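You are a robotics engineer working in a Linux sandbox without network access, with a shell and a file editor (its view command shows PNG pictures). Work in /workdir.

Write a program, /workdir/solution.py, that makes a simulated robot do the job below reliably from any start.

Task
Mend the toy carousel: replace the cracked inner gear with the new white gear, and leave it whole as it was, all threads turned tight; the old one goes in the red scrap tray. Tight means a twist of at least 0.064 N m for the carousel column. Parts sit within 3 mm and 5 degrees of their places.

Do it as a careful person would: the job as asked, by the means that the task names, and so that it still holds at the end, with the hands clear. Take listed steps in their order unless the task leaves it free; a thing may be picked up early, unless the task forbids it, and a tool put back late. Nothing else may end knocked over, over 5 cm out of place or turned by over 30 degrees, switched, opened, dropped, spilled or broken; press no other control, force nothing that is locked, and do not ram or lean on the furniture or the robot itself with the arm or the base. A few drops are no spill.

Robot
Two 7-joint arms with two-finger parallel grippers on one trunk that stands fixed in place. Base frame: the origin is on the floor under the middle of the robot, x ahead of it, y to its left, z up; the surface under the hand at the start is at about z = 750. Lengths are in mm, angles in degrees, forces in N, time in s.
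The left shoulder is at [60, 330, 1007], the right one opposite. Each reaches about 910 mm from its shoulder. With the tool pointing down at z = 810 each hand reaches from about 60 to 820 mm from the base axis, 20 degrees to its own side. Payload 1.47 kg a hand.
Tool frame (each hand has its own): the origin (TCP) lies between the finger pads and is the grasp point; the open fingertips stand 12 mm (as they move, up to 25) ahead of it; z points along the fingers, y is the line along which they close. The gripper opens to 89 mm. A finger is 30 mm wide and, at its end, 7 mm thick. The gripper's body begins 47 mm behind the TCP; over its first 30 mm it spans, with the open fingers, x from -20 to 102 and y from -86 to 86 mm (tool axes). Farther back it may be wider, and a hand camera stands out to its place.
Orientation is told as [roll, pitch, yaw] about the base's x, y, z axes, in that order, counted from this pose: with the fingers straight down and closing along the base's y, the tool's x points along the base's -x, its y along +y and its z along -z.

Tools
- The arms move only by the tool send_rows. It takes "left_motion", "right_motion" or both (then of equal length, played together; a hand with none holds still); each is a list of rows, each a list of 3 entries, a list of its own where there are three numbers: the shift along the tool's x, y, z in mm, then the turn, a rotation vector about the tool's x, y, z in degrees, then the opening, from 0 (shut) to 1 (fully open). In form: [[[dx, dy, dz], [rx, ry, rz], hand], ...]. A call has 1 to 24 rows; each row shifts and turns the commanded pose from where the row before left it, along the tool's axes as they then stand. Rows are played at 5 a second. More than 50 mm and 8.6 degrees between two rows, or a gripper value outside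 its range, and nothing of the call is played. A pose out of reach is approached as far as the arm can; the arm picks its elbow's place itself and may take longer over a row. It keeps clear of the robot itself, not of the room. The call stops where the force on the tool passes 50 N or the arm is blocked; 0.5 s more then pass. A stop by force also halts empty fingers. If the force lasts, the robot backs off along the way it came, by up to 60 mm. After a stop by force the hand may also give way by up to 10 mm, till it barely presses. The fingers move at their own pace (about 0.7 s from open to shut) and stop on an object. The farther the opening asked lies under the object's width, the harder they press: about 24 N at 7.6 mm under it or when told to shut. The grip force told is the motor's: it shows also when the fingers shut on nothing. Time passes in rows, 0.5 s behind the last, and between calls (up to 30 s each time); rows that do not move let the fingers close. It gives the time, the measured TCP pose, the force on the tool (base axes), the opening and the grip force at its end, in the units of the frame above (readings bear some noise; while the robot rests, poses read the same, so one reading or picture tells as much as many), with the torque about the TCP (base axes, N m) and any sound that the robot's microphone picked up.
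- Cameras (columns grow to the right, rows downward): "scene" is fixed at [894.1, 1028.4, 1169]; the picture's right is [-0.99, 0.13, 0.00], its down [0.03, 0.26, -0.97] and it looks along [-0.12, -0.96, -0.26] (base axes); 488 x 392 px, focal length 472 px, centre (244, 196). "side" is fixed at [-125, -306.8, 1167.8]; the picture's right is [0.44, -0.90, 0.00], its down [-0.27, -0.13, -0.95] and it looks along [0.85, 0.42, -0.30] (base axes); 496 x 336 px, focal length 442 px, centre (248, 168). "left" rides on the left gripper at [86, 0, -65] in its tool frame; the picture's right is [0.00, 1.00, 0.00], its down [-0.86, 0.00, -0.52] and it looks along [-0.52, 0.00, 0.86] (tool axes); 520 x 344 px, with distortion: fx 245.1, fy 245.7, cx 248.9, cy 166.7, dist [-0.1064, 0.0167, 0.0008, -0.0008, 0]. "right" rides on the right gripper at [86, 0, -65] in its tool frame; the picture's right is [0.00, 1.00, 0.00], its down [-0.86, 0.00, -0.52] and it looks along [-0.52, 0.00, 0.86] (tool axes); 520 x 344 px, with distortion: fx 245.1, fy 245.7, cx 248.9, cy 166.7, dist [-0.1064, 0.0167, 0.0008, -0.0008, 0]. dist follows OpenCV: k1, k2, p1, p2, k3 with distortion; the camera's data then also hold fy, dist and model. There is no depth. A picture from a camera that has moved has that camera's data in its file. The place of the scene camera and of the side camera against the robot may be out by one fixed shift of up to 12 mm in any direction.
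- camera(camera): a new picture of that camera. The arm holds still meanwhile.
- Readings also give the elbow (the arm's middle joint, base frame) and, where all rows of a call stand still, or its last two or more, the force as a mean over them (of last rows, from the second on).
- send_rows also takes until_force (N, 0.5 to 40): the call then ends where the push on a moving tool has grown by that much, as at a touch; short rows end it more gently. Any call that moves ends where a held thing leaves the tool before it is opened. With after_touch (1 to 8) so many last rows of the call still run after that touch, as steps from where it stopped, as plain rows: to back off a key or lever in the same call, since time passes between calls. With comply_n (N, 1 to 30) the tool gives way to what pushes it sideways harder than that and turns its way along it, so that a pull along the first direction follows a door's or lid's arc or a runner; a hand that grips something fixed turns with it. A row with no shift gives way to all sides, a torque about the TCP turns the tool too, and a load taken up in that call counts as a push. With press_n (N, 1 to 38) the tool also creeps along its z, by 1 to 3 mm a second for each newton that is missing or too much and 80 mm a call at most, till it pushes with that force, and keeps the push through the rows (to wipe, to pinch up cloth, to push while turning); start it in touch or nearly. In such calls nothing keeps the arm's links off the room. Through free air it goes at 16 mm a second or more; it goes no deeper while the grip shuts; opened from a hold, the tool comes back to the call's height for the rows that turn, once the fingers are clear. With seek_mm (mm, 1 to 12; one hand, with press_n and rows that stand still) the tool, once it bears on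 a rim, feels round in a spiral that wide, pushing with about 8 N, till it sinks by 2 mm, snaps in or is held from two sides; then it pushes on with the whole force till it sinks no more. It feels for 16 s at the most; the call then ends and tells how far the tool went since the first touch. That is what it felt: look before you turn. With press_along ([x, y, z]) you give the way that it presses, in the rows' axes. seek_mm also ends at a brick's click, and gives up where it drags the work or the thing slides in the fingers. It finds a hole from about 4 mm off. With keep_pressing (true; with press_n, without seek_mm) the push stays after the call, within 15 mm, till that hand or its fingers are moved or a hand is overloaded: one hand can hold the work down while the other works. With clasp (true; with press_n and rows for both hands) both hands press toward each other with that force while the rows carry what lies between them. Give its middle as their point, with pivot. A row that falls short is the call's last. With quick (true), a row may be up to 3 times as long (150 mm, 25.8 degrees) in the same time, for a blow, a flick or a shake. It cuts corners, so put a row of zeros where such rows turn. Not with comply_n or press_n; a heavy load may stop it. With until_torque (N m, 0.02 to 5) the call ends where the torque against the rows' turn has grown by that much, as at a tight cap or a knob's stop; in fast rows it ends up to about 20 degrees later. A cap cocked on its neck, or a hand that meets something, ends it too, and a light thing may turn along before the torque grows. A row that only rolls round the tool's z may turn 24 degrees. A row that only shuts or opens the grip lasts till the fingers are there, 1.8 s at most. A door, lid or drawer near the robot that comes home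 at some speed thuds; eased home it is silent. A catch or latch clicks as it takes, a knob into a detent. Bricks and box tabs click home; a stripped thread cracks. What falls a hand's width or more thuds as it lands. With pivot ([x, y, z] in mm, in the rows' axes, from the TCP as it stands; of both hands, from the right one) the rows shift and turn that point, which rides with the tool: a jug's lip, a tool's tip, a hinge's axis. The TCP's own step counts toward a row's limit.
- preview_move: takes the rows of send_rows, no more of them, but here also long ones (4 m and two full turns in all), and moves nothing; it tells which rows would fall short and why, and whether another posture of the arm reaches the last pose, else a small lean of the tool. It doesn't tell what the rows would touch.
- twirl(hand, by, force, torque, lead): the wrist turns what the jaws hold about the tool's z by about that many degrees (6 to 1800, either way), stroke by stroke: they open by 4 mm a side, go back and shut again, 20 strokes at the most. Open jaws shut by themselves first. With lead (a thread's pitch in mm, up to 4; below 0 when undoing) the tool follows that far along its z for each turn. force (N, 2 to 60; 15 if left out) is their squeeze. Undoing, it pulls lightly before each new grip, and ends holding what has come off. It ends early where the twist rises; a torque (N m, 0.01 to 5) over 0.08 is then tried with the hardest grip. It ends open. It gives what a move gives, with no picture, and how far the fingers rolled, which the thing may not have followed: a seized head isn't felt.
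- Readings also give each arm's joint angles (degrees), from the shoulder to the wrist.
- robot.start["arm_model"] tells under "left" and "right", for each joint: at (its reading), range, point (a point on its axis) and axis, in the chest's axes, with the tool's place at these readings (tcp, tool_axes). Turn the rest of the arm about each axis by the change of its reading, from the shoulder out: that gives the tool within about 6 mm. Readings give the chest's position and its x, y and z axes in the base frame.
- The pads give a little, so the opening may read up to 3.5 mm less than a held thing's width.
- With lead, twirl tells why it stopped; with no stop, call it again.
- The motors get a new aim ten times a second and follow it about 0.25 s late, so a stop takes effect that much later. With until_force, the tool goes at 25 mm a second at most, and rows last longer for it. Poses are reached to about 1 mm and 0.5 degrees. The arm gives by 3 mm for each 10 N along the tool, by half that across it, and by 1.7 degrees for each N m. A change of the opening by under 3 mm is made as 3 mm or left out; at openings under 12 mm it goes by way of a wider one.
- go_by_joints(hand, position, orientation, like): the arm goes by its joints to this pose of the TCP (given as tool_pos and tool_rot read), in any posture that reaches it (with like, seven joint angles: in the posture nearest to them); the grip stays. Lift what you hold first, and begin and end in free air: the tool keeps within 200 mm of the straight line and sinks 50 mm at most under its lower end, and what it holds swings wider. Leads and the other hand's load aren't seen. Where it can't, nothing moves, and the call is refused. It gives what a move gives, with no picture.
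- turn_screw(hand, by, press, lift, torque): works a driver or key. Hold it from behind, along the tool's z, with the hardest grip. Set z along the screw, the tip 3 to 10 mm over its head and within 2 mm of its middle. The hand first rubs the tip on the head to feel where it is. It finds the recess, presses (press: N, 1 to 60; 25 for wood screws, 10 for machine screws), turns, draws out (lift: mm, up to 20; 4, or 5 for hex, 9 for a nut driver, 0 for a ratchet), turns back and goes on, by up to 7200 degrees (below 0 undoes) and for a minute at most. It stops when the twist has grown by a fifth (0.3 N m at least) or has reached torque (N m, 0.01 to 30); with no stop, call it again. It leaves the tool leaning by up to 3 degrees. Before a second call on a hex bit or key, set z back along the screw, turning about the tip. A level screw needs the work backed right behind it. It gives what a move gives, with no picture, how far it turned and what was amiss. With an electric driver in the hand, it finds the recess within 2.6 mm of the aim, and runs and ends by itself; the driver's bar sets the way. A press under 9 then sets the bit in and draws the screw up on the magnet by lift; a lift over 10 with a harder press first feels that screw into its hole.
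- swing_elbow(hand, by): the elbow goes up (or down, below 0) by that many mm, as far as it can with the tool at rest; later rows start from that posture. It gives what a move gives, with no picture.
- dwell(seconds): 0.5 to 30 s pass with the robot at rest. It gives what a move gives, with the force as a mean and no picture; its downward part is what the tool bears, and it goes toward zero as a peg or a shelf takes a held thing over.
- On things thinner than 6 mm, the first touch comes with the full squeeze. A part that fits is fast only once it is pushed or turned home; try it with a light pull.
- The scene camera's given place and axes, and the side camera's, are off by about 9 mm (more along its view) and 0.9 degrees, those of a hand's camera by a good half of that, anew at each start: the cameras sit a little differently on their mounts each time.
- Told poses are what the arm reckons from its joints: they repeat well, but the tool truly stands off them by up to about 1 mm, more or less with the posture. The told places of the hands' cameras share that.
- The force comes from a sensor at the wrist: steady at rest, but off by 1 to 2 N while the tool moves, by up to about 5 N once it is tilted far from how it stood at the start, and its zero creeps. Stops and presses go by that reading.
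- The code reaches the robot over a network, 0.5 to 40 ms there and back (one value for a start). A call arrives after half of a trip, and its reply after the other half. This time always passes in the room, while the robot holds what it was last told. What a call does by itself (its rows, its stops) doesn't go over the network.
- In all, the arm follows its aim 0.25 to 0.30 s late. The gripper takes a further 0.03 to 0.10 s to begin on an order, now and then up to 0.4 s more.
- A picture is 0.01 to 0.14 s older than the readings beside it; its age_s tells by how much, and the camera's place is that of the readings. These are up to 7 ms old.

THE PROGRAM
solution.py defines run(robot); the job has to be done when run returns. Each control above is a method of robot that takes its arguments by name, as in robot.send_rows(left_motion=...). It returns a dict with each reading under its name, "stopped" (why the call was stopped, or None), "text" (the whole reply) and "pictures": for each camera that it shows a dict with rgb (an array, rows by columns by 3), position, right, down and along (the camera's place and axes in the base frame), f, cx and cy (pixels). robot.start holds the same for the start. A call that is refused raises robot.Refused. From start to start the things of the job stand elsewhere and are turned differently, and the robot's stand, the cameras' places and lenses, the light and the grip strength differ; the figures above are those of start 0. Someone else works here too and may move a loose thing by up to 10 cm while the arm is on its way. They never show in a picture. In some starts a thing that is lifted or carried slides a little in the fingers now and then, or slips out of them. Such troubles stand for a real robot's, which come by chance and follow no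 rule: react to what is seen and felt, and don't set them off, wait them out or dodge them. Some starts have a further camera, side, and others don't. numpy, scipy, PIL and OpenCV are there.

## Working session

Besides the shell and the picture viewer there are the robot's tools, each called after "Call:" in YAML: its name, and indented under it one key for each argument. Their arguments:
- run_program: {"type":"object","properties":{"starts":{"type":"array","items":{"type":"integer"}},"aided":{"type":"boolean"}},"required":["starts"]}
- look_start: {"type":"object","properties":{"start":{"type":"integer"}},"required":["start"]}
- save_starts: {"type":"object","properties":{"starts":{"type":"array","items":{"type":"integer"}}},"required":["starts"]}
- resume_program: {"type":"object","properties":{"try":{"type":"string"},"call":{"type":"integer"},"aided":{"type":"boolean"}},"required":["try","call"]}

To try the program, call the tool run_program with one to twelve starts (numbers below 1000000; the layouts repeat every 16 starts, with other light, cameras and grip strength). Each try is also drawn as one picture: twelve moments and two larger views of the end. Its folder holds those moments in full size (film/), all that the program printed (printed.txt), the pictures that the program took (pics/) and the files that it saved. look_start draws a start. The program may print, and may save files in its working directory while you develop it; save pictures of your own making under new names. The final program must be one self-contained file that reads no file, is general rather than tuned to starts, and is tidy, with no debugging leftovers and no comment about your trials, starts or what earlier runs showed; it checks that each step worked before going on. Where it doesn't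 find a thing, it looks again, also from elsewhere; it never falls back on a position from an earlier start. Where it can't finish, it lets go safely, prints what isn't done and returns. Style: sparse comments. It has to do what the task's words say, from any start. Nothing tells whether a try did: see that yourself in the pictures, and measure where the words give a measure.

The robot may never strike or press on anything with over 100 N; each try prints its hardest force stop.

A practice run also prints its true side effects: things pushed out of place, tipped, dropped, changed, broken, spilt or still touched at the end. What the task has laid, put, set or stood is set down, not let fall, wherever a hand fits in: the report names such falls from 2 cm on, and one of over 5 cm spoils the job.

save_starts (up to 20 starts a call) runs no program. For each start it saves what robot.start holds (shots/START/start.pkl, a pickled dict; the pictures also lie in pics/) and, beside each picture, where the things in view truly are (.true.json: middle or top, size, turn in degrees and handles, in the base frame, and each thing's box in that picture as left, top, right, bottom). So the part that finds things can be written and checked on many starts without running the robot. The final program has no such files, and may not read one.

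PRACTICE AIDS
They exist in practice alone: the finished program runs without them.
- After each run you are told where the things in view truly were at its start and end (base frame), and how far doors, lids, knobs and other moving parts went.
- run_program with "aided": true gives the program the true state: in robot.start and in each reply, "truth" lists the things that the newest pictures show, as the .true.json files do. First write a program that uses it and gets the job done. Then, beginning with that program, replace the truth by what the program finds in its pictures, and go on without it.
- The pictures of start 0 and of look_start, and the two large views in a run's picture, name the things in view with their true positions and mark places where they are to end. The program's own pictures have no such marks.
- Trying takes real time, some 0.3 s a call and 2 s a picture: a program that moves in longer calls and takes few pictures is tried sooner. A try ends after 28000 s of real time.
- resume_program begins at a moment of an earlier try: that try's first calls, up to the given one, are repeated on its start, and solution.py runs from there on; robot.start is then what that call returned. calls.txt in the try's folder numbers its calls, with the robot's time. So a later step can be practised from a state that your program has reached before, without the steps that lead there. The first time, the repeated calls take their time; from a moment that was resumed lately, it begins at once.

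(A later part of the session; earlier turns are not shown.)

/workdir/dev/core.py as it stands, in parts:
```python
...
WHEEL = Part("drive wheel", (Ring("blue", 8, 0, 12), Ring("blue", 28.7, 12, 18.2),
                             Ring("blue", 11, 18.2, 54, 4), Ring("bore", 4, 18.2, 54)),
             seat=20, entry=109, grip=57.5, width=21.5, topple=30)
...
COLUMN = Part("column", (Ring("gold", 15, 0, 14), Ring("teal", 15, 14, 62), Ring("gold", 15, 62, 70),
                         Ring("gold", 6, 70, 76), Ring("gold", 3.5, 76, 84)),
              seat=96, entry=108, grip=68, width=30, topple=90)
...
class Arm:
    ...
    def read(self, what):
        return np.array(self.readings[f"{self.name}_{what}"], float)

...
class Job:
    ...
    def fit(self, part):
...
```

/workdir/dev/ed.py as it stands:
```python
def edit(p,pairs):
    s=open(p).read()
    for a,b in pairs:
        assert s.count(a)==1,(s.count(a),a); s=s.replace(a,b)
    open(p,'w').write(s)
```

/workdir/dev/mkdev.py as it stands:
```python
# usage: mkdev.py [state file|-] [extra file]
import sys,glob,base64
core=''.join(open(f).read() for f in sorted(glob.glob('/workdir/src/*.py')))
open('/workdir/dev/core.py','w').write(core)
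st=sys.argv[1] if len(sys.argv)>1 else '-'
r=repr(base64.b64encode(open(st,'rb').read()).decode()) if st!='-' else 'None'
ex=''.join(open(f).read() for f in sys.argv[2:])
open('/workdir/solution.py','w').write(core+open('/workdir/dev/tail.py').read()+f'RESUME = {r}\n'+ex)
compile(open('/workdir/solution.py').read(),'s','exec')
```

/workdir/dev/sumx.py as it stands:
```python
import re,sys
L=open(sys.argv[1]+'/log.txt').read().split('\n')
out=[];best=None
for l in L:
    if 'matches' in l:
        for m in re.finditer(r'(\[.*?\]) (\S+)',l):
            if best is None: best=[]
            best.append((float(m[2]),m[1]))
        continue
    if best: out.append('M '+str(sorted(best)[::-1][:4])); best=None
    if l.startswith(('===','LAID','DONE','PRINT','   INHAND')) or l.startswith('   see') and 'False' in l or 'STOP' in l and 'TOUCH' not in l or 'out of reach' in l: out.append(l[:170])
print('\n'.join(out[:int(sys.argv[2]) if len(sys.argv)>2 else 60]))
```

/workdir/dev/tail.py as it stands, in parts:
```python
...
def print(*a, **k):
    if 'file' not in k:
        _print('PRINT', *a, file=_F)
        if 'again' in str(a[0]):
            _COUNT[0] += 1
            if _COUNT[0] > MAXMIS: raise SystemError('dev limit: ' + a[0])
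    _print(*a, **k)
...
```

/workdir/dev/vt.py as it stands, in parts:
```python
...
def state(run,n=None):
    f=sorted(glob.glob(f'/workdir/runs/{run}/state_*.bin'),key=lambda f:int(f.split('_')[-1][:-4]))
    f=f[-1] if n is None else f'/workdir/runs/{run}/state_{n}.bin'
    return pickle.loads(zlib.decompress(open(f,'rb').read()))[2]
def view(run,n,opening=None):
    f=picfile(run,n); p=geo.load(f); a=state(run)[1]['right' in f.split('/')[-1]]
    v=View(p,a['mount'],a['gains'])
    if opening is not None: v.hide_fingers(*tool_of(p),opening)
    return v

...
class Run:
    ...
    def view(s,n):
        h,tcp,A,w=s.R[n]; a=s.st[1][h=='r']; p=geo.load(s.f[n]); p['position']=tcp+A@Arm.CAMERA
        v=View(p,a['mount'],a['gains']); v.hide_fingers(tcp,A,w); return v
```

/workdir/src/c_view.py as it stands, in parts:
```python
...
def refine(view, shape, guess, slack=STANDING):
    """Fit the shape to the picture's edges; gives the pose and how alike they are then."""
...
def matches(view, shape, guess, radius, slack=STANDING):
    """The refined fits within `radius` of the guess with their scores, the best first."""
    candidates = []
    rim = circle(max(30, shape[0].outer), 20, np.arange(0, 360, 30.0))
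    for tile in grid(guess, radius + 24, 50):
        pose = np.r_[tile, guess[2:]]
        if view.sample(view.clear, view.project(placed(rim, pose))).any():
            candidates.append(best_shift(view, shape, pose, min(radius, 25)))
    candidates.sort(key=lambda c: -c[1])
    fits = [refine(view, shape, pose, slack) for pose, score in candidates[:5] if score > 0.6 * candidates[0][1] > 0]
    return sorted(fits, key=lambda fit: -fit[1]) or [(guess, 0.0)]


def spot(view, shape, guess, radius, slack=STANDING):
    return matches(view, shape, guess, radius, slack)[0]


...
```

View /workdir/dev/v.png

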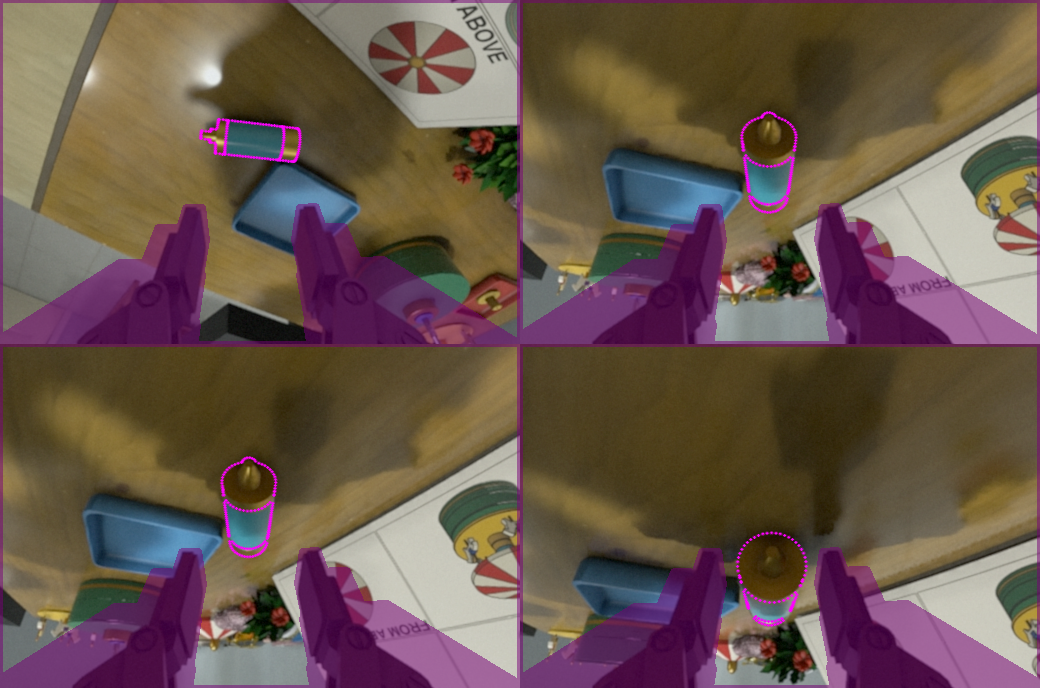

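```bash
cd /workdir && PYTHONPATH=dev python - <<'E'
from ed import edit
edit('src/c_view.py',[("""    fits = [refine(view, shape, pose, slack) for pose, score in candidates[:5] if score > 0.6 * candidates[0][1] > 0]
    return sorted(fits, key=lambda fit: -fit[1]) or [(guess, 0.0)]
""","""    starts = [pose for pose, score in candidates[:5] if score > 0.6 * candidates[0][1] > 0]
    return sorted((refine(view, shape, pose, slack) for pose in starts + [guess]), key=lambda fit: -fit[1])
""")])
E
python dev/mkdev.py; cd dev; python - <<'E'
from vt import *
s=state('022_start49',294)[0]
for k,v in s['pose'].items(): print(k,v)
print(s['plan'])
import vt
vt.state=lambda run,n=None: pickle.loads(zlib.decompress(open('/workdir/runs/022_start49/state_343.bin','rb').read()))[2]
r=Run('026_start49')
pose=np.array([539.4,642.6,764.3,0,-78,-44.8])
for n in (478,498): print(spot(r.view(n),COLUMN.shape,pose,24))
E
```

```text
('PART', 'canopy') [704.06 195.36 749.65   0.62   0.     0.  ]
('PART', 'base') [478.25 371.42 749.57 288.53   0.     0.  ]
('PART', 'cracked gear') [532.19 148.3  753.65  68.65   0.     0.  ]
('PART', 'drive wheel') [527.06 714.9  749.07  71.65   0.     0.  ]
('PART', 'cover') [382.15 730.85 749.75 108.05   0.     0.  ]
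('PART', 'platform') [381.93  50.74 750.13   2.07   0.     0.  ]
('PART', 'column') [375.03 482.96 749.66 128.55   0.     0.  ]
('PART', 'scrap tray') [530.75 148.18 750.04  11.31   0.     0.  ]
('PART', 'spares dish') [475.53 583.64 750.04   5.71   0.     0.  ]
('PART', 'white gear') [489.54 336.47 770.31 -58.6    0.     0.  ]
{('PART', 'drive wheel'): array([526.6 , 714.95])}
(array([540.5 , 641.78, 764.28,   0.  , -77.81, -45.13]), np.float32(0.54596806))
(array([540.39, 641.4 , 764.24,   0.  , -77.84, -45.08]), np.float32(0.54109174))
```

```bash
cd /workdir && cat > dev/x_w.py <<'E'
PLACE = (525, 712)
CASES = [(WHEEL, 0, 1), (WHEEL, 100, 1), (WHEEL, -60, 1)]
E
python dev/mkdev.py runs/022_start49/state_294.bin dev/x_tip.py dev/x_w.py
```

```text
(no output)
```

Call:
resume_program:
  try: "022_start49"
  call: 294
  aided: true

```text
start 49: the program ran to its end; ended at 568 s after 154 calls; force stops 0; side effects: none; picture: runs/027_start49/film.png
truly, at the start (base frame, mm): carousel base middle [479.0, 370.0, 804.0], turned -72.0 degrees; white gear middle [476.0, 582.0, 766.0], turned -85.0 degrees; carousel cover middle [479.0, 370.0, 799.0], turned -72.0 degrees; horse platform middle [479.0, 370.0, 855.0], turned -72.0 degrees; striped canopy middle [479.0, 370.0, 941.0], turned -72.0 degrees; carousel column middle [479.0, 370.0, 888.0], turned -72.0 degrees; scrap tray top [532.0, 147.0, 754.0], turned -79.0 degrees; blue spares dish middle [476.0, 582.0, 759.0], turned -85.0 degrees; red scrap tray middle [532.0, 147.0, 759.0], turned -79.0 degrees; artificial plant middle [683.0, 484.0, 781.0], turned -129.0 degrees; plush flower middle [692.0, 351.0, 768.0]
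truly, at the end (base frame, mm): carousel base middle [479.0, 370.0, 804.0], turned -73.0 degrees; white gear middle [490.0, 335.0, 782.0], turned -143.0 degrees; blue drive wheel middle [528.0, 715.0, 777.0], turned 152.0 degrees; carousel cover middle [382.0, 731.0, 771.0], turned 18.0 degrees; horse platform middle [382.0, 50.0, 781.0], turned -87.0 degrees; striped canopy middle [704.0, 195.0, 782.0], turned -90.0 degrees; carousel column middle [376.0, 483.0, 792.0], turned 39.0 degrees; cracked inner gear middle [533.0, 147.0, 766.0], turned -22.0 degrees; scrap tray top [532.0, 147.0, 754.0], turned -79.0 degrees; blue spares dish middle [476.0, 582.0, 759.0], turned -85.0 degrees; carousel leaflet middle [719.0, 766.0, 883.0], turned -90.0 degrees; artificial plant middle [683.0, 484.0, 781.0], turned -129.0 degrees; orange t-shirt middle [488.0, 1038.0, 771.0], its own corners (two of the hem, then the upper outer ends) [[427.0, 959.0, 752.0], [477.0, 974.0, 772.0], [582.0, 959.0, 753.0], [451.0, 1131.0, 751.0]], the middle of its top edge [575.0, 1009.0, 758.0], 27% lying open; plush puppy middle [840.0, 481.0, 768.0]; plush flower middle [692.0, 351.0, 768.0]; tub lid middle [958.0, 606.0, 854.0], turned -90.0 degrees
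truly, parts that move: drive stick turns from 0 (shut) to 25 (open) degrees: -0 at the start, -0 to -0 on the way, -0 at the end
```

```bash
cd /workdir && python dev/sumx.py runs/027_start49 90
```

```text
=== case drive wheel 0 1
LAID [547.3 730.2 752.9 51.7 19.0 -23.0]
M [(0.9, '[545 732 754]'), (0.89, '[545 732 754]'), (0.79, '[541 729 750]'), (0.78, '[532 727 754]')]
   see drive wheel False [546.4 729.8 754.1 0.0] moved 0.0 ERR [-11.6 100.8] true [558.0, 629.0, 777.0] yaw -116.0 tilt 0
M [(1.0, '[566 636 754]'), (1.0, '[558 630 750]'), (0.98, '[566 635 754]'), (0.88, '[566 633 754]')]
DONE [558.3 628.9 748.8 0.0 0.0 0.0]
=== case drive wheel 100 1
LAID [503.4 731.5 754.1 18.5 19.6 22.7]
M [(0.89, '[504 732 754]'), (0.84, '[504 733 754]'), (0.79, '[512 728 750]'), (0.79, '[512 728 750]')]
   INHAND drive wheel true-model(tool) [2.0 -0.2 -0.1] tilt 4 model lean 0.1
DONE [525.8 715.2 750.2 69.8 0.0 0.0]
=== case drive wheel -60 1
LAID [551.8 701.6 755.2 -10.4 -10.7 -28.1]
M [(0.91, '[550 705 754]'), (0.91, '[549 705 754]'), (0.82, '[545 708 750]'), (0.78, '[536 713 754]')]
   INHAND drive wheel true-model(tool) [1.2 0.4 0.3] tilt 3 model lean 0.2
DONE [527.3 715.5 750.1 -105.8 0.0 0.0]
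```

```bash
cd /workdir && python dev/mkdev.py && rm -rf dev/src_028 && cp -r src dev/src_028 && cat dev/sumr.py
```

```text
import sys,re,glob,numpy as np
for d in sys.argv[1:]:
    L=open(d+'/log.txt').read().split('\n'); T={}
    try: T={t[0]:t[1] for t in map(eval,open(d+'/truth.txt'))}
    except Exception: pass
    out=[]; last=None; base=None; cur=''; tw=[]; slide=None
    for l in L:
        m=re.match(r'#(\d+) pic',l)
        if m and 'base' in T.get(int(m[1]),{}):
            b=T[int(m[1])]['base']; base=np.array(b['centre'][:2]+[b['yaw']])
            if last is None: last=base
        if l.startswith('===') or l is L[-1] or l.startswith('> tighten'):
            if base is not None and np.abs((base-last+180)%360-180).max()>2.5: out.append(f'B{(base-last).astype(int).tolist()}'.replace(' ',''))
            last=base
            if l.startswith('==='): w=l.split(); out.append('|'+w[1][:3]+':'+w[2][:4]+'@'+w[-1])
        m=re.match(r'   drop (\S+) match (\S+)',l)
        if m and abs(float(m[1]))>1.5 and float(m[2])>.5 and (m[1],)!=slide: out.append(f'd{m[1]}/{m[2]}'); slide=(m[1],)
        if 'seek_mm' in l: out.append('seek'+re.search(r'p\[\S+ \S+ (\d+)',l)[1])
        elif 'press_n=6' in l: out.append('press')
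        elif 'press_n=3' in l and 'until_torque' not in l: out.append('roll')
        if l.startswith('PRINT'): out.append('"'+l[6:].replace('; trying again','')+'"')
        if l.startswith('> search'): out.append('search')
        if 'still_there False' in l: out.append('nostill')
        if l.startswith('> regrip'):
            if out and out[-1].startswith('rg'): out[-1]=f'rg{int(out[-1][2:])+1}'
            else: out.append('rg1')
        if l.startswith('> '): cur=l
        if cur.startswith('> snug') and re.match(r'#\d+ t',l) and float(re.search(r' f(\S+)',l)[1])>5: tw.append(re.search(r'T\[\S+ \S+ (\S+)\]',l)[1][:-1].replace('0.','.'))
        elif tw: out.append('snug('+' '.join(tw[-6:])+f' n{len(tw)})'); tw=[]
        if any(w in l.lower() for w in('thud','click','cracks','sound')): out.append('SND:'+l[-50:])
    print(d.split('/')[-1],*out,'\n')
```

Call:
run_program:
  starts: [63,70,16,18,19,23,25,27,29,31,37,42]
  aided: true

```text
start 63: the program ran to its end; ended at 309 s after 269 calls; force stops 0; side effects: none; picture: runs/028_start63/film.png
truly, at the start (base frame, mm): carousel base middle [468.0, 378.0, 804.0], turned -113.0 degrees; white gear middle [463.0, 651.0, 766.0], turned -92.0 degrees; carousel cover middle [468.0, 378.0, 799.0], turned -113.0 degrees; horse platform middle [468.0, 378.0, 855.0], turned -113.0 degrees; striped canopy middle [468.0, 378.0, 941.0], turned -113.0 degrees; carousel column middle [468.0, 378.0, 888.0], turned -113.0 degrees; scrap tray top [478.0, 125.0, 754.0], turned -87.0 degrees; red scrap tray middle [478.0, 125.0, 759.0], turned -87.0 degrees; blue spares dish middle [463.0, 651.0, 759.0], turned -92.0 degrees; artificial plant middle [683.0, 484.0, 781.0], turned -129.0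 degrees
truly, at the end (base frame, mm): carousel base middle [468.0, 380.0, 804.0], turned -114.0 degrees; white gear middle [463.0, 651.0, 766.0], turned -92.0 degrees; blue drive wheel middle [533.0, 522.0, 777.0], turned -33.0 degrees; carousel cover middle [420.0, 938.0, 774.0], turned -61.0 degrees; horse platform middle [708.0, 195.0, 781.0], turned -102.0 degrees; striped canopy middle [356.0, 514.0, 782.0], turned -87.0 degrees; carousel column middle [548.0, 251.0, 792.0], turned -79.0 degrees; cracked inner gear middle [475.0, 126.0, 766.0], turned 153.0 degrees; scrap tray top [478.0, 125.0, 754.0], turned -87.0 degrees; red scrap tray middle [478.0, 125.0, 759.0], turned -87.0 degrees; plush flower middle [692.0, 351.0, 768.0]; rear wheels middle [823.0, 104.0, 765.0], turned to 0.0 degrees (shut 0.0, open 360.0); radio car middle [840.0, 153.0, 777.0], turned 72.0 degrees; striped plush pig middle [784.0, 349.0, 776.0]; front wheels middle [856.0, 203.0, 765.0], turned to 0.0 degrees (shut 0.0, open 360.0); artificial plant middle [683.0, 484.0, 781.0], turned -129.0 degrees
truly, parts that move: drive stick turns from 0 (shut) to 25 (open) degrees: -0 at the start, -0 to -0 on the way, -0 at the end; front wheels turns from 0 (shut) to 360 (open) degrees: 0 at the start, 0 to 0 on the way, 0 at the end; rear wheels turns from 0 (shut) to 360 (open) degrees: 0 at the start, 0 to 0 on the way, 0 at the end
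                        ~~~~~^^^^^^^^^^^^^^^^^^^^
TypeError: 'numpy.float64' object cannot be interpreted as an integer

start 70: the program ran to its end; ended at 362 s after 288 calls; force stops 0; side effects: none; picture: runs/028_start70/film.png
truly, at the start (base frame, mm): carousel base middle [631.0, -63.0, 804.0], turned -92.0 degrees; white gear middle [821.0, 85.0, 766.0], turned -148.0 degrees; carousel cover middle [631.0, -63.0, 799.0], turned -92.0 degrees; horse platform middle [631.0, -63.0, 855.0], turned -92.0 degrees; striped canopy middle [631.0, -63.0, 941.0], turned -92.0 degrees; scrap tray top [568.0, -263.0, 754.0], turned -139.0 degrees; red scrap tray middle [568.0, -263.0, 759.0], turned -139.0 degrees
truly, at the end (base frame, mm): carousel base middle [631.0, -64.0, 804.0], turned -93.0 degrees; white gear middle [821.0, 85.0, 766.0], turned -148.0 degrees; blue drive wheel middle [464.0, -350.0, 777.0], turned -121.0 degrees; carousel cover middle [591.0, -463.0, 771.0], turned -43.0 degrees; horse platform middle [727.0, -367.0, 781.0], turned -158.0 degrees; striped canopy middle [392.0, -223.0, 782.0], turned -55.0 degrees; carousel column middle [696.0, -239.0, 792.0], turned -37.0 degrees; cracked inner gear middle [569.0, -262.0, 766.0], turned -173.0 degrees; scrap tray top [568.0, -263.0, 754.0], turned -139.0 degrees
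truly, parts that move: drive stick turns from 0 (shut) to 25 (open) degrees: -0 at the start, -0 to -0 on the way, -0 at the end; rear wheels turns from 0 (shut) to 360 (open) degrees: 0 at the start, 0 to 0 on the way, 0 at the end; front wheels turns from 0 (shut) to 360 (open) degrees: 0 at the start, 0 to 0 on the way, 0 at the end; blue pencil case lid turns from 0 (shut) to 115 (open) degrees: -0 at the start, -0 to -0 on the way, -0 at the end; pink box lid turns from 0 (shut) to 115 (open) degrees: -0 at the start, -0 to -0 on the way, -0 at the end
                        ~~~~~^^^^^^^^^^^^^^^^^^^^
TypeError: 'numpy.float64' object cannot be interpreted as an integer

start 16: the program ran to its end; ended at 318 s after 254 calls; force stops 0; side effects: none; picture: runs/028_start16/film.png
truly, at the start (base frame, mm): carousel base middle [592.0, 6.0, 804.0], turned -122.0 degrees; white gear middle [806.0, 197.0, 766.0], turned -134.0 degrees; carousel cover middle [592.0, 6.0, 799.0], turned -122.0 degrees; horse platform middle [592.0, 6.0, 855.0], turned -122.0 degrees; striped canopy middle [592.0, 6.0, 941.0], turned -122.0 degrees; carousel column middle [592.0, 6.0, 888.0], turned -122.0 degrees; scrap tray top [498.0, -185.0, 754.0], turned -160.0 degrees; red scrap tray middle [498.0, -185.0, 759.0], turned -160.0 degrees
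truly, at the end (base frame, mm): carousel base middle [591.0, 3.0, 804.0], turned -119.0 degrees; blue drive wheel middle [376.0, -212.0, 777.0], turned 167.0 degrees; carousel cover middle [416.0, -42.0, 771.0], turned -154.0 degrees; horse platform middle [633.0, 182.0, 781.0], turned -150.0 degrees; striped canopy middle [801.0, 358.0, 782.0], turned -89.0 degrees; carousel column middle [722.0, 77.0, 792.0], turned -20.0 degrees; cracked inner gear middle [499.0, -186.0, 766.0], turned -51.0 degrees; scrap tray top [498.0, -185.0, 754.0], turned -160.0 degrees; red scrap tray middle [498.0, -185.0, 759.0], turned -160.0 degrees; plush flower middle [773.0, -135.0, 768.0]; radio car middle [738.0, -379.0, 777.0], turned 27.0 degrees; drive stick middle [819.0, -258.0, 787.0], turned to -0.0 degrees (shut 0.0, open 25.0); striped plush pig middle [836.0, -201.0, 776.0]; remote control middle [863.0, -255.0, 761.0], turned 179.0 degrees; artificial plant middle [861.0, -35.0, 781.0], turned -174.0 degrees
truly, parts that move: drive stick turns from 0 (shut) to 25 (open) degrees: -0 at the start, -0 to -0 on the way, -0 at the end; front wheels turns from 0 (shut) to 360 (open) degrees: 0 at the start, 0 to 0 on the way, 0 at the end; rear wheels turns from 0 (shut) to 360 (open) degrees: 0 at the start, 0 to 0 on the way, 0 at the end
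                        ~~~~~^^^^^^^^^^^^^^^^^^^^
TypeError: 'numpy.float64' object cannot be interpreted as an integer

start 18: the program ran to its end; ended at 306 s after 252 calls; force stops 0; side effects: none; picture: runs/028_start18/film.png
truly, at the start (base frame, mm): carousel base middle [656.0, 107.0, 804.0], turned -131.0 degrees; white gear middle [874.0, 251.0, 766.0], turned -107.0 degrees; carousel cover middle [656.0, 107.0, 799.0], turned -131.0 degrees; horse platform middle [656.0, 107.0, 855.0], turned -131.0 degrees; striped canopy middle [656.0, 107.0, 941.0], turned -131.0 degrees; carousel column middle [656.0, 107.0, 888.0], turned -131.0 degrees; scrap tray top [608.0, -82.0, 754.0], turned -143.0 degrees
truly, at the end (base frame, mm): carousel base middle [655.0, 107.0, 804.0], turned -130.0 degrees; white gear middle [874.0, 251.0, 766.0], turned -107.0 degrees; blue drive wheel middle [496.0, 90.0, 777.0], turned -158.0 degrees; carousel cover middle [728.0, 266.0, 771.0], turned -95.0 degrees; horse platform middle [432.0, -47.0, 781.0], turned 179.0 degrees; striped canopy middle [823.0, 402.0, 782.0], turned -105.0 degrees; carousel column middle [615.0, 226.0, 792.0], turned 42.0 degrees; cracked inner gear middle [608.0, -81.0, 766.0], turned 143.0 degrees; scrap tray top [608.0, -82.0, 754.0], turned -143.0 degrees; red scrap tray middle [608.0, -82.0, 759.0], turned -143.0 degrees; plush flower middle [844.0, -64.0, 768.0]; rear wheels middle [762.0, -332.0, 765.0], turned to 0.0 degrees (shut 0.0, open 360.0); radio car middle [808.0, -308.0, 777.0], turned 27.0 degrees; striped plush pig middle [907.0, -131.0, 776.0]; front wheels middle [855.0, -285.0, 765.0], turned to 0.0 degrees (shut 0.0, open 360.0);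 artificial plant middle [931.0, 36.0, 781.0], turned -174.0 degrees
truly, parts that move: drive stick turns from 0 (shut) to 25 (open) degrees: -0 at the start, -0 to -0 on the way, -0 at the end; front wheels turns from 0 (shut) to 360 (open) degrees: 0 at the start, 0 to 0 on the way, 0 at the end; rear wheels turns from 0 (shut) to 360 (open) degrees: 0 at the start, 0 to 0 on the way, 0 at the end
                        ~~~~~^^^^^^^^^^^^^^^^^^^^
TypeError: 'numpy.float64' object cannot be interpreted as an integer

start 19: the program ran to its end; ended at 318 s after 257 calls; force stops 0; side effects: none; picture: runs/028_start19/film.png
truly, at the start (base frame, mm): carousel base middle [665.0, 94.0, 804.0], turned -154.0 degrees; white gear middle [824.0, 240.0, 766.0], turned -150.0 degrees; carousel cover middle [665.0, 94.0, 799.0], turned -154.0 degrees; horse platform middle [665.0, 94.0, 855.0], turned -154.0 degrees; striped canopy middle [665.0, 94.0, 941.0], turned -154.0 degrees; carousel column middle [665.0, 94.0, 888.0], turned -154.0 degrees; scrap tray top [500.0, -36.0, 754.0], turned -141.0 degrees; red scrap tray middle [500.0, -36.0, 759.0], turned -141.0 degrees
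truly, at the end (base frame, mm): carousel base middle [666.0, 93.0, 804.0], turned -153.0 degrees; white gear middle [824.0, 240.0, 766.0], turned -150.0 degrees; blue drive wheel middle [505.0, 94.0, 777.0], turned -160.0 degrees; carousel cover middle [457.0, -193.0, 771.0], turned -164.0 degrees; horse platform middle [345.0, -83.0, 781.0], turned 168.0 degrees; striped canopy middle [804.0, 383.0, 782.0], turned -130.0 degrees; carousel column middle [698.0, 278.0, 792.0], turned -66.0 degrees; cracked inner gear middle [499.0, -36.0, 766.0], turned 139.0 degrees; scrap tray top [500.0, -36.0, 754.0], turned -141.0 degrees; red scrap tray middle [500.0, -36.0, 759.0], turned -141.0 degrees; plush flower middle [808.0, -99.0, 768.0]; artificial plant middle [896.0, 1.0, 781.0], turned -174.0 degrees; rear wheels middle [727.0, -367.0, 765.0], turned to 0.0 degrees (shut 0.0, open 360.0); radio car middle [773.0, -344.0, 777.0], turned 27.0 degrees; front wheels middle [819.0, -320.0, 765.0], turned to 0.0 degrees (shut 0.0, open 360.0); blue spares dish middle [824.0, 240.0, 759.0], turned -150.0 degrees
truly, parts that move: drive stick turns from 0 (shut) to 25 (open) degrees: -0 at the start, -0 to -0 on the way, -0 at the end; rear wheels turns from 0 (shut) to 360 (open) degrees: 0 at the start, 0 to 0 on the way, 0 at the end; front wheels turns from 0 (shut) to 360 (open) degrees: 0 at the start, 0 to 0 on the way, 0 at the end
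                        ~~~~~^^^^^^^^^^^^^^^^^^^^
TypeError: 'numpy.float64' object cannot be interpreted as an integer

start 23: the program ran to its end; ended at 312 s after 252 calls; force stops 0; side effects: none; picture: runs/028_start23/film.png
truly, at the start (base frame, mm): carousel base middle [676.0, 140.0, 804.0], turned -107.0 degrees; white gear middle [773.0, 334.0, 766.0], turned -83.0 degrees; carousel cover middle [676.0, 140.0, 799.0], turned -107.0 degrees; horse platform middle [676.0, 140.0, 855.0], turned -107.0 degrees; striped canopy middle [676.0, 140.0, 941.0], turned -107.0 degrees; carousel column middle [676.0, 140.0, 888.0], turned -107.0 degrees; scrap tray top [683.0, -107.0, 754.0], turned -93.0 degrees
truly, at the end (base frame, mm): carousel base middle [676.0, 140.0, 804.0], turned -106.0 degrees; blue drive wheel middle [573.0, -141.0, 777.0], turned -132.0 degrees; carousel cover middle [596.0, 284.0, 771.0], turned -113.0 degrees; horse platform middle [644.0, 436.0, 781.0], turned -34.0 degrees; striped canopy middle [612.0, 613.0, 782.0], turned -62.0 degrees; carousel column middle [677.0, 4.0, 792.0], turned -91.0 degrees; cracked inner gear middle [679.0, -106.0, 766.0], turned -45.0 degrees; scrap tray top [683.0, -107.0, 754.0], turned -93.0 degrees; red scrap tray middle [683.0, -107.0, 759.0], turned -93.0 degrees; plush flower middle [942.0, 51.0, 768.0]; artificial plant middle [933.0, 184.0, 781.0], turned -129.0 degrees; striped plush pig middle [1034.0, 48.0, 776.0]; drive stick middle [1062.0, -4.0, 787.0], turned to -0.0 degrees (shut 0.0, open 25.0); rear wheels middle [1073.0, -196.0, 765.0], turned to 0.0 degrees (shut 0.0, open 360.0); radio car middle [1089.0, -147.0, 777.0], turned 72.0 degrees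; front wheels middle [1106.0, -97.0, 765.0], turned to 0.0 degrees (shut 0.0, open 360.0)
truly, parts that move: drive stick turns from 0 (shut) to 25 (open) degrees: -0 at the start, -0 to -0 on the way, -0 at the end; front wheels turns from 0 (shut) to 360 (open) degrees: 0 at the start, 0 to 0 on the way, 0 at the end; rear wheels turns from 0 (shut) to 360 (open) degrees: 0 at the start, 0 to 0 on the way, 0 at the end
                        ~~~~~^^^^^^^^^^^^^^^^^^^^
TypeError: 'numpy.float64' object cannot be interpreted as an integer

start 25: the program ran to its end; ended at 308 s after 258 calls; force stops 0; side effects: none; picture: runs/028_start25/film.png
truly, at the start (base frame, mm): carousel base middle [649.0, 51.0, 804.0], turned -128.0 degrees; white gear middle [797.0, 170.0, 766.0], turned -107.0 degrees; carousel cover middle [649.0, 51.0, 799.0], turned -128.0 degrees; horse platform middle [649.0, 51.0, 855.0], turned -128.0 degrees; striped canopy middle [649.0, 51.0, 941.0], turned -128.0 degrees; carousel column middle [649.0, 51.0, 888.0], turned -128.0 degrees; scrap tray top [426.0, -102.0, 754.0], turned -166.0 degrees; red scrap tray middle [426.0, -102.0, 759.0], turned -166.0 degrees
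truly, at the end (base frame, mm): carousel base middle [649.0, 51.0, 804.0], turned -127.0 degrees; white gear middle [797.0, 170.0, 766.0], turned -107.0 degrees; blue drive wheel middle [418.0, -238.0, 777.0], turned -160.0 degrees; carousel cover middle [656.0, 218.0, 771.0], turned -113.0 degrees; horse platform middle [602.0, -126.0, 781.0], turned -175.0 degrees; striped canopy middle [793.0, 339.0, 782.0], turned -101.0 degrees; carousel column middle [306.0, -118.0, 792.0], turned -93.0 degrees; cracked inner gear middle [426.0, -101.0, 766.0], turned 130.0 degrees; scrap tray top [426.0, -102.0, 754.0], turned -166.0 degrees; red scrap tray middle [426.0, -102.0, 759.0], turned -166.0 degrees; plush flower middle [773.0, -135.0, 768.0]; rear wheels middle [691.0, -402.0, 765.0], turned to 0.0 degrees (shut 0.0, open 360.0); radio car middle [738.0, -379.0, 777.0], turned 27.0 degrees; drive stick middle [819.0, -258.0, 787.0], turned to -0.0 degrees (shut 0.0, open 25.0); striped plush pig middle [836.0, -201.0, 776.0]; artificial plant middle [861.0, -35.0, 781.0], turned -174.0 degrees
truly, parts that move: drive stick turns from 0 (shut) to 25 (open) degrees: -0 at the start, -0 to -0 on the way, -0 at the end; rear wheels turns from 0 (shut) to 360 (open) degrees: 0 at the start, 0 to 0 on the way, 0 at the end; front wheels turns from 0 (shut) to 360 (open) degrees: 0 at the start, 0 to 0 on the way, 0 at the end
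                        ~~~~~^^^^^^^^^^^^^^^^^^^^
TypeError: 'numpy.float64' object cannot be interpreted as an integer

start 27: the program ran to its end; ended at 311 s after 257 calls; force stops 0; side effects: none; picture: runs/028_start27/film.png
truly, at the start (base frame, mm): carousel base middle [574.0, 15.0, 804.0], turned 179.0 degrees; white gear middle [833.0, 119.0, 766.0], turned -132.0 degrees; carousel cover middle [574.0, 15.0, 799.0], turned 179.0 degrees; horse platform middle [574.0, 15.0, 855.0], turned 179.0 degrees; striped canopy middle [574.0, 15.0, 941.0], turned 179.0 degrees; carousel column middle [574.0, 15.0, 888.0], turned 179.0 degrees; scrap tray top [473.0, -240.0, 754.0], turned -131.0 degrees; red scrap tray middle [473.0, -240.0, 759.0], turned -131.0 degrees
truly, at the end (base frame, mm): carousel base middle [575.0, 16.0, 804.0], turned -180.0 degrees; white gear middle [833.0, 119.0, 766.0], turned -132.0 degrees; blue drive wheel middle [326.0, -225.0, 777.0], turned 101.0 degrees; carousel cover middle [406.0, -106.0, 771.0], turned 141.0 degrees; horse platform middle [757.0, 255.0, 781.0], turned -143.0 degrees; striped canopy middle [623.0, -162.0, 782.0], turned 170.0 degrees; carousel column middle [711.0, 71.0, 792.0], turned -81.0 degrees; cracked inner gear middle [472.0, -238.0, 766.0], turned 126.0 degrees; scrap tray top [473.0, -240.0, 754.0], turned -131.0 degrees; red scrap tray middle [473.0, -240.0, 759.0], turned -131.0 degrees; plush flower middle [773.0, -205.0, 768.0]; rear wheels middle [691.0, -473.0, 765.0], turned to 0.0 degrees (shut 0.0, open 360.0); radio car middle [738.0, -450.0, 777.0], turned 27.0 degrees; striped plush pig middle [836.0, -272.0, 776.0]; front wheels middle [784.0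, -426.0, 765.0], turned to 0.0 degrees (shut 0.0, open 360.0); artificial plant middle [861.0, -105.0, 781.0], turned -174.0 degrees
truly, parts that move: front wheels turns from 0 (shut) to 360 (open) degrees: 0 at the start, 0 to 0 on the way, 0 at the end; rear wheels turns from 0 (shut) to 360 (open) degrees: 0 at the start, 0 to 0 on the way, 0 at the end
                        ~~~~~^^^^^^^^^^^^^^^^^^^^
TypeError: 'numpy.float64' object cannot be interpreted as an integer

start 29: the program ran to its end; ended at 290 s after 248 calls; force stops 0; side effects: none; picture: runs/028_start29/film.png
truly, at the start (base frame, mm): carousel base middle [417.0, 387.0, 804.0], turned -143.0 degrees; white gear middle [477.0, 621.0, 766.0], turned -115.0 degrees; carousel cover middle [417.0, 387.0, 799.0], turned -143.0 degrees; horse platform middle [417.0, 387.0, 855.0], turned -143.0 degrees; striped canopy middle [417.0, 387.0, 941.0], turned -143.0 degrees; carousel column middle [417.0, 387.0, 888.0], turned -143.0 degrees; scrap tray top [534.0, 119.0, 754.0], turned -92.0 degrees; blue spares dish middle [477.0, 621.0, 759.0], turned -115.0 degrees; red scrap tray middle [534.0, 119.0, 759.0], turned -92.0 degrees; artificial plant middle [683.0, 484.0, 781.0], turned -129.0 degrees
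truly, at the end (base frame, mm): carousel base middle [417.0, 388.0, 804.0], turned -142.0 degrees; white gear middle [477.0, 621.0, 766.0], turned -115.0 degrees; blue drive wheel middle [554.0, 458.0, 777.0], turned 174.0 degrees; carousel cover middle [562.0, 275.0, 771.0], turned -178.0 degrees; horse platform middle [706.0, 170.0, 781.0], turned 117.0 degrees; striped canopy middle [377.0, 43.0, 782.0], turned 166.0 degrees; carousel column middle [362.0, 531.0, 792.0], turned -45.0 degrees; cracked inner gear middle [533.0, 119.0, 766.0], turned 155.0 degrees; scrap tray top [534.0, 119.0, 754.0], turned -92.0 degrees; red scrap tray middle [534.0, 119.0, 759.0], turned -92.0 degrees; plush flower middle [692.0, 351.0, 768.0]; rear wheels middle [823.0, 104.0, 765.0], turned to 0.0 degrees (shut 0.0, open 360.0); radio car middle [840.0, 153.0, 777.0], turned 72.0 degrees; drive stick middle [812.0, 296.0, 787.0], turned to -0.0 degrees (shut 0.0, open 25.0); front wheels middle [856.0, 203.0, 765.0], turned to 0.0 degrees (shut 0.0, open 360.0); striped plush pig middle [784.0, 349.0, 776.0]
truly, parts that move: drive stick turns from 0 (shut) to 25 (open) degrees: -0 at the start, -0 to -0 on the way, -0 at the end; rear wheels turns from 0 (shut) to 360 (open) degrees: 0 at the start, 0 to 0 on the way, 0 at the end; front wheels turns from 0 (shut) to 360 (open) degrees: 0 at the start, 0 to 0 on the way, 0 at the end
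                        ~~~~~^^^^^^^^^^^^^^^^^^^^
TypeError: 'numpy.float64' object cannot be interpreted as an integer

start 31: the program ran to its end; ended at 309 s after 259 calls; force stops 0; side effects: none; picture: runs/028_start31/film.png
truly, at the start (base frame, mm): carousel base middle [468.0, 378.0, 804.0], turned -113.0 degrees; white gear middle [463.0, 651.0, 766.0], turned -92.0 degrees; carousel cover middle [468.0, 378.0, 799.0], turned -113.0 degrees; horse platform middle [468.0, 378.0, 855.0], turned -113.0 degrees; striped canopy middle [468.0, 378.0, 941.0], turned -113.0 degrees; carousel column middle [468.0, 378.0, 888.0], turned -113.0 degrees; scrap tray top [478.0, 125.0, 754.0], turned -87.0 degrees; blue spares dish middle [463.0, 651.0, 759.0], turned -92.0 degrees; red scrap tray middle [478.0, 125.0, 759.0], turned -87.0 degrees; artificial plant middle [683.0, 484.0, 781.0], turned -129.0 degrees
truly, at the end (base frame, mm): carousel base middle [468.0, 377.0, 804.0], turned -112.0 degrees; white gear middle [463.0, 651.0, 766.0], turned -92.0 degrees; blue drive wheel middle [557.0, 250.0, 777.0], turned -110.0 degrees; carousel cover middle [412.0, 939.0, 774.0], turned -58.0 degrees; horse platform middle [701.0, 194.0, 781.0], turned -101.0 degrees; striped canopy middle [356.0, 515.0, 782.0], turned -87.0 degrees; carousel column middle [548.0, 506.0, 792.0], turned -30.0 degrees; cracked inner gear middle [478.0, 124.0, 766.0], turned 153.0 degrees; scrap tray top [478.0, 125.0, 754.0], turned -87.0 degrees; red scrap tray middle [478.0, 125.0, 759.0], turned -87.0 degrees; plush flower middle [692.0, 351.0, 768.0]; rear wheels middle [823.0, 104.0, 765.0], turned to 0.0 degrees (shut 0.0, open 360.0);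 radio car middle [840.0, 153.0, 777.0], turned 72.0 degrees; striped plush pig middle [784.0, 349.0, 776.0]; front wheels middle [856.0, 203.0, 765.0], turned to 0.0 degrees (shut 0.0, open 360.0); artificial plant middle [683.0, 484.0, 781.0], turned -129.0 degrees
truly, parts that move: drive stick turns from 0 (shut) to 25 (open) degrees: -0 at the start, -0 to -0 on the way, -0 at the end; front wheels turns from 0 (shut) to 360 (open) degrees: 0 at the start, 0 to 0 on the way, 0 at the end; rear wheels turns from 0 (shut) to 360 (open) degrees: 0 at the start, 0 to 0 on the way, 0 at the end
                        ~~~~~^^^^^^^^^^^^^^^^^^^^
TypeError: 'numpy.float64' object cannot be interpreted as an integer

start 37: the program ran to its end; ended at 313 s after 261 calls; force stops 0; side effects: none; picture: runs/028_start37/film.png
truly, at the start (base frame, mm): carousel base middle [647.0, 126.0, 804.0], turned -132.0 degrees; white gear middle [759.0, 356.0, 766.0], turned -75.0 degrees; carousel cover middle [647.0, 126.0, 799.0], turned -132.0 degrees; horse platform middle [647.0, 126.0, 855.0], turned -132.0 degrees; striped canopy middle [647.0, 126.0, 941.0], turned -132.0 degrees; carousel column middle [647.0, 126.0, 888.0], turned -132.0 degrees; scrap tray top [697.0, -118.0, 754.0], turned -51.0 degrees
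truly, at the end (base frame, mm): carousel base middle [648.0, 125.0, 804.0], turned -131.0 degrees; white gear middle [759.0, 356.0, 766.0], turned -75.0 degrees; blue drive wheel middle [600.0, -26.0, 777.0], turned 169.0 degrees; carousel cover middle [607.0, 615.0, 771.0], turned -104.0 degrees; horse platform middle [616.0, 302.0, 781.0], turned -141.0 degrees; striped canopy middle [800.0, 199.0, 782.0], turned -122.0 degrees; carousel column middle [713.0, 462.0, 792.0], turned -27.0 degrees; cracked inner gear middle [692.0, -115.0, 766.0], turned 135.0 degrees; scrap tray top [697.0, -118.0, 754.0], turned -51.0 degrees; red scrap tray middle [697.0, -118.0, 759.0], turned -51.0 degrees; plush flower middle [942.0, 51.0, 768.0]; artificial plant middle [934.0, 180.0, 782.0], turned -127.0 degrees; striped plush pig middle [1034.0, 48.0, 776.0]; rear wheels middle [1073.0, -196.0, 765.0], turned to 0.0 degrees (shut 0.0, open 360.0); radio car middle [1089.0, -147.0, 777.0], turned 72.0 degrees; front wheels middle [1106.0, -97.0, 765.0], turned to 0.0 degrees (shut 0.0, open 360.0)
truly, parts that move: rear wheels turns from 0 (shut) to 360 (open) degrees: 0 at the start, 0 to 0 on the way, 0 at the end; front wheels turns from 0 (shut) to 360 (open) degrees: 0 at the start, 0 to 0 on the way, 0 at the end
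                        ~~~~~^^^^^^^^^^^^^^^^^^^^
TypeError: 'numpy.float64' object cannot be interpreted as an integer

start 42: the program ran to its end; ended at 361 s after 281 calls; force stops 0; side effects: none; picture: runs/028_start42/film.png
truly, at the start (base frame, mm): carousel base middle [674.0, -14.0, 804.0], turned -121.0 degrees; white gear middle [862.0, 73.0, 766.0], turned -125.0 degrees; carousel cover middle [674.0, -14.0, 799.0], turned -121.0 degrees; horse platform middle [674.0, -14.0, 855.0], turned -121.0 degrees; striped canopy middle [674.0, -14.0, 941.0], turned -121.0 degrees; carousel column middle [674.0, -14.0, 888.0], turned -121.0 degrees; scrap tray top [595.0, -237.0, 754.0], turned -145.0 degrees; red scrap tray middle [595.0, -237.0, 759.0], turned -145.0 degrees
truly, at the end (base frame, mm): carousel base middle [674.0, -14.0, 804.0], turned -121.0 degrees; white gear middle [862.0, 73.0, 766.0], turned -125.0 degrees; carousel cover middle [426.0, -278.0, 771.0], turned -141.0 degrees; horse platform middle [498.0, -110.0, 781.0], turned -108.0 degrees; striped canopy middle [706.0, -366.0, 782.0], turned -151.0 degrees; carousel column middle [706.0, -198.0, 792.0], turned -65.0 degrees; cracked inner gear middle [595.0, -237.0, 766.0], turned -170.0 degrees; scrap tray top [595.0, -237.0, 754.0], turned -145.0 degrees
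truly, parts that move: drive stick turns from 0 (shut) to 25 (open) degrees: -0 at the start, -0 to -0 on the way, -0 at the end; rear wheels turns from 0 (shut) to 360 (open) degrees: 0 at the start, 0 to 0 on the way, 0 at the end; front wheels turns from 0 (shut) to 360 (open) degrees: 0 at the start, 0 to 0 on the way, 0 at the end
                        ~~~~~^^^^^^^^^^^^^^^^^^^^
TypeError: 'numpy.float64' object cannot be interpreted as an integer
```

```bash
cd /workdir && tail -12 runs/028_start63/log.txt | cut -c1-160; python dev/sumr.py runs/028_*; grep -n "=== " runs/028_start31/log.txt
```

```text
    tcp, yaw, tilt = self.hover(part)
                     ~~~~~~~~~~^^^^^^
  File "solution.py", line 1667, in g
    return f(self, *a, **k)
  File "solution.py", line 1149, in hover
    tcp, yaw, tilt = self.stance(part)
                     ~~~~~~~~~~~^^^^^^
  File "solution.py", line 1133, in stance
    for tilt in range(-25, 50, 5) if tipped(pose) else range(least, most + 1, 5):
                                                       ~~~~~^^^^^^^^^^^^^^^^^^^^
TypeError: 'numpy.float64' object cannot be interpreted as an integer

028_start16 |rem:cano@33 |rem:colu@54 rg9 B[-1,-3,2] |rem:plat@150 |rem:cove@175 |rem:driv@197 |scr:crac@221 |fit:whit@254 

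028_start18 |rem:cano@33 |rem:colu@55 rg9 |rem:plat@145 |rem:cove@171 |rem:driv@195 |scr:crac@217 |fit:whit@252 

028_start19 |rem:cano@33 |rem:colu@65 rg9 |rem:plat@154 |rem:cove@179 |rem:driv@204 |scr:crac@226 |fit:whit@257 

028_start23 |rem:cano@33 |rem:colu@54 rg9 |rem:plat@149 |rem:cove@173 |rem:driv@198 |scr:crac@220 |fit:whit@252 

028_start25 |rem:cano@33 |rem:colu@55 rg9 |rem:plat@150 |rem:cove@173 |rem:driv@198 |scr:crac@223 |fit:whit@258 

028_start27 |rem:cano@33 |rem:colu@54 rg9 |rem:plat@151 |rem:cove@173 |rem:driv@198 |scr:crac@223 |fit:whit@257 

028_start29 |rem:cano@32 |rem:colu@56 rg9 d3.7/0.83 |rem:plat@149 |rem:cove@171 |rem:driv@195 |scr:crac@217 |fit:whit@248 

028_start31 |rem:cano@32 |rem:colu@55 rg9 d3.3/0.65 |rem:plat@147 |rem:cove@172 |rem:driv@202 |scr:crac@228 |fit:whit@259 

028_start37 |rem:cano@33 |rem:colu@58 rg9 |rem:plat@157 |rem:cove@179 |rem:driv@202 |scr:crac@227 d-1.6/0.51 |fit:whit@261 

028_start42 |rem:cano@65 |rem:colu@87 rg9 d1.8/0.72 |rem:plat@172 |rem:cove@197 |rem:driv@222 |scr:crac@245 |fit:whit@279 

028_start63 |rem:cano@32 |rem:colu@54 rg9 |rem:plat@156 |rem:cove@181 |rem:driv@213 |scr:crac@236 |fit:whit@269 

028_start70 |rem:cano@64 |rem:colu@87 rg9 |rem:plat@180 |rem:cove@202 |rem:driv@227 |scr:crac@252 |fit:whit@286 

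50:=== remove canopy at call 32
88:=== remove column at call 55
222:=== remove platform at call 147
262:=== remove cover at call 172
307:=== remove drive wheel at call 202
345:=== scrap cracked gear at call 228
400:=== fit white gear at call 259
```

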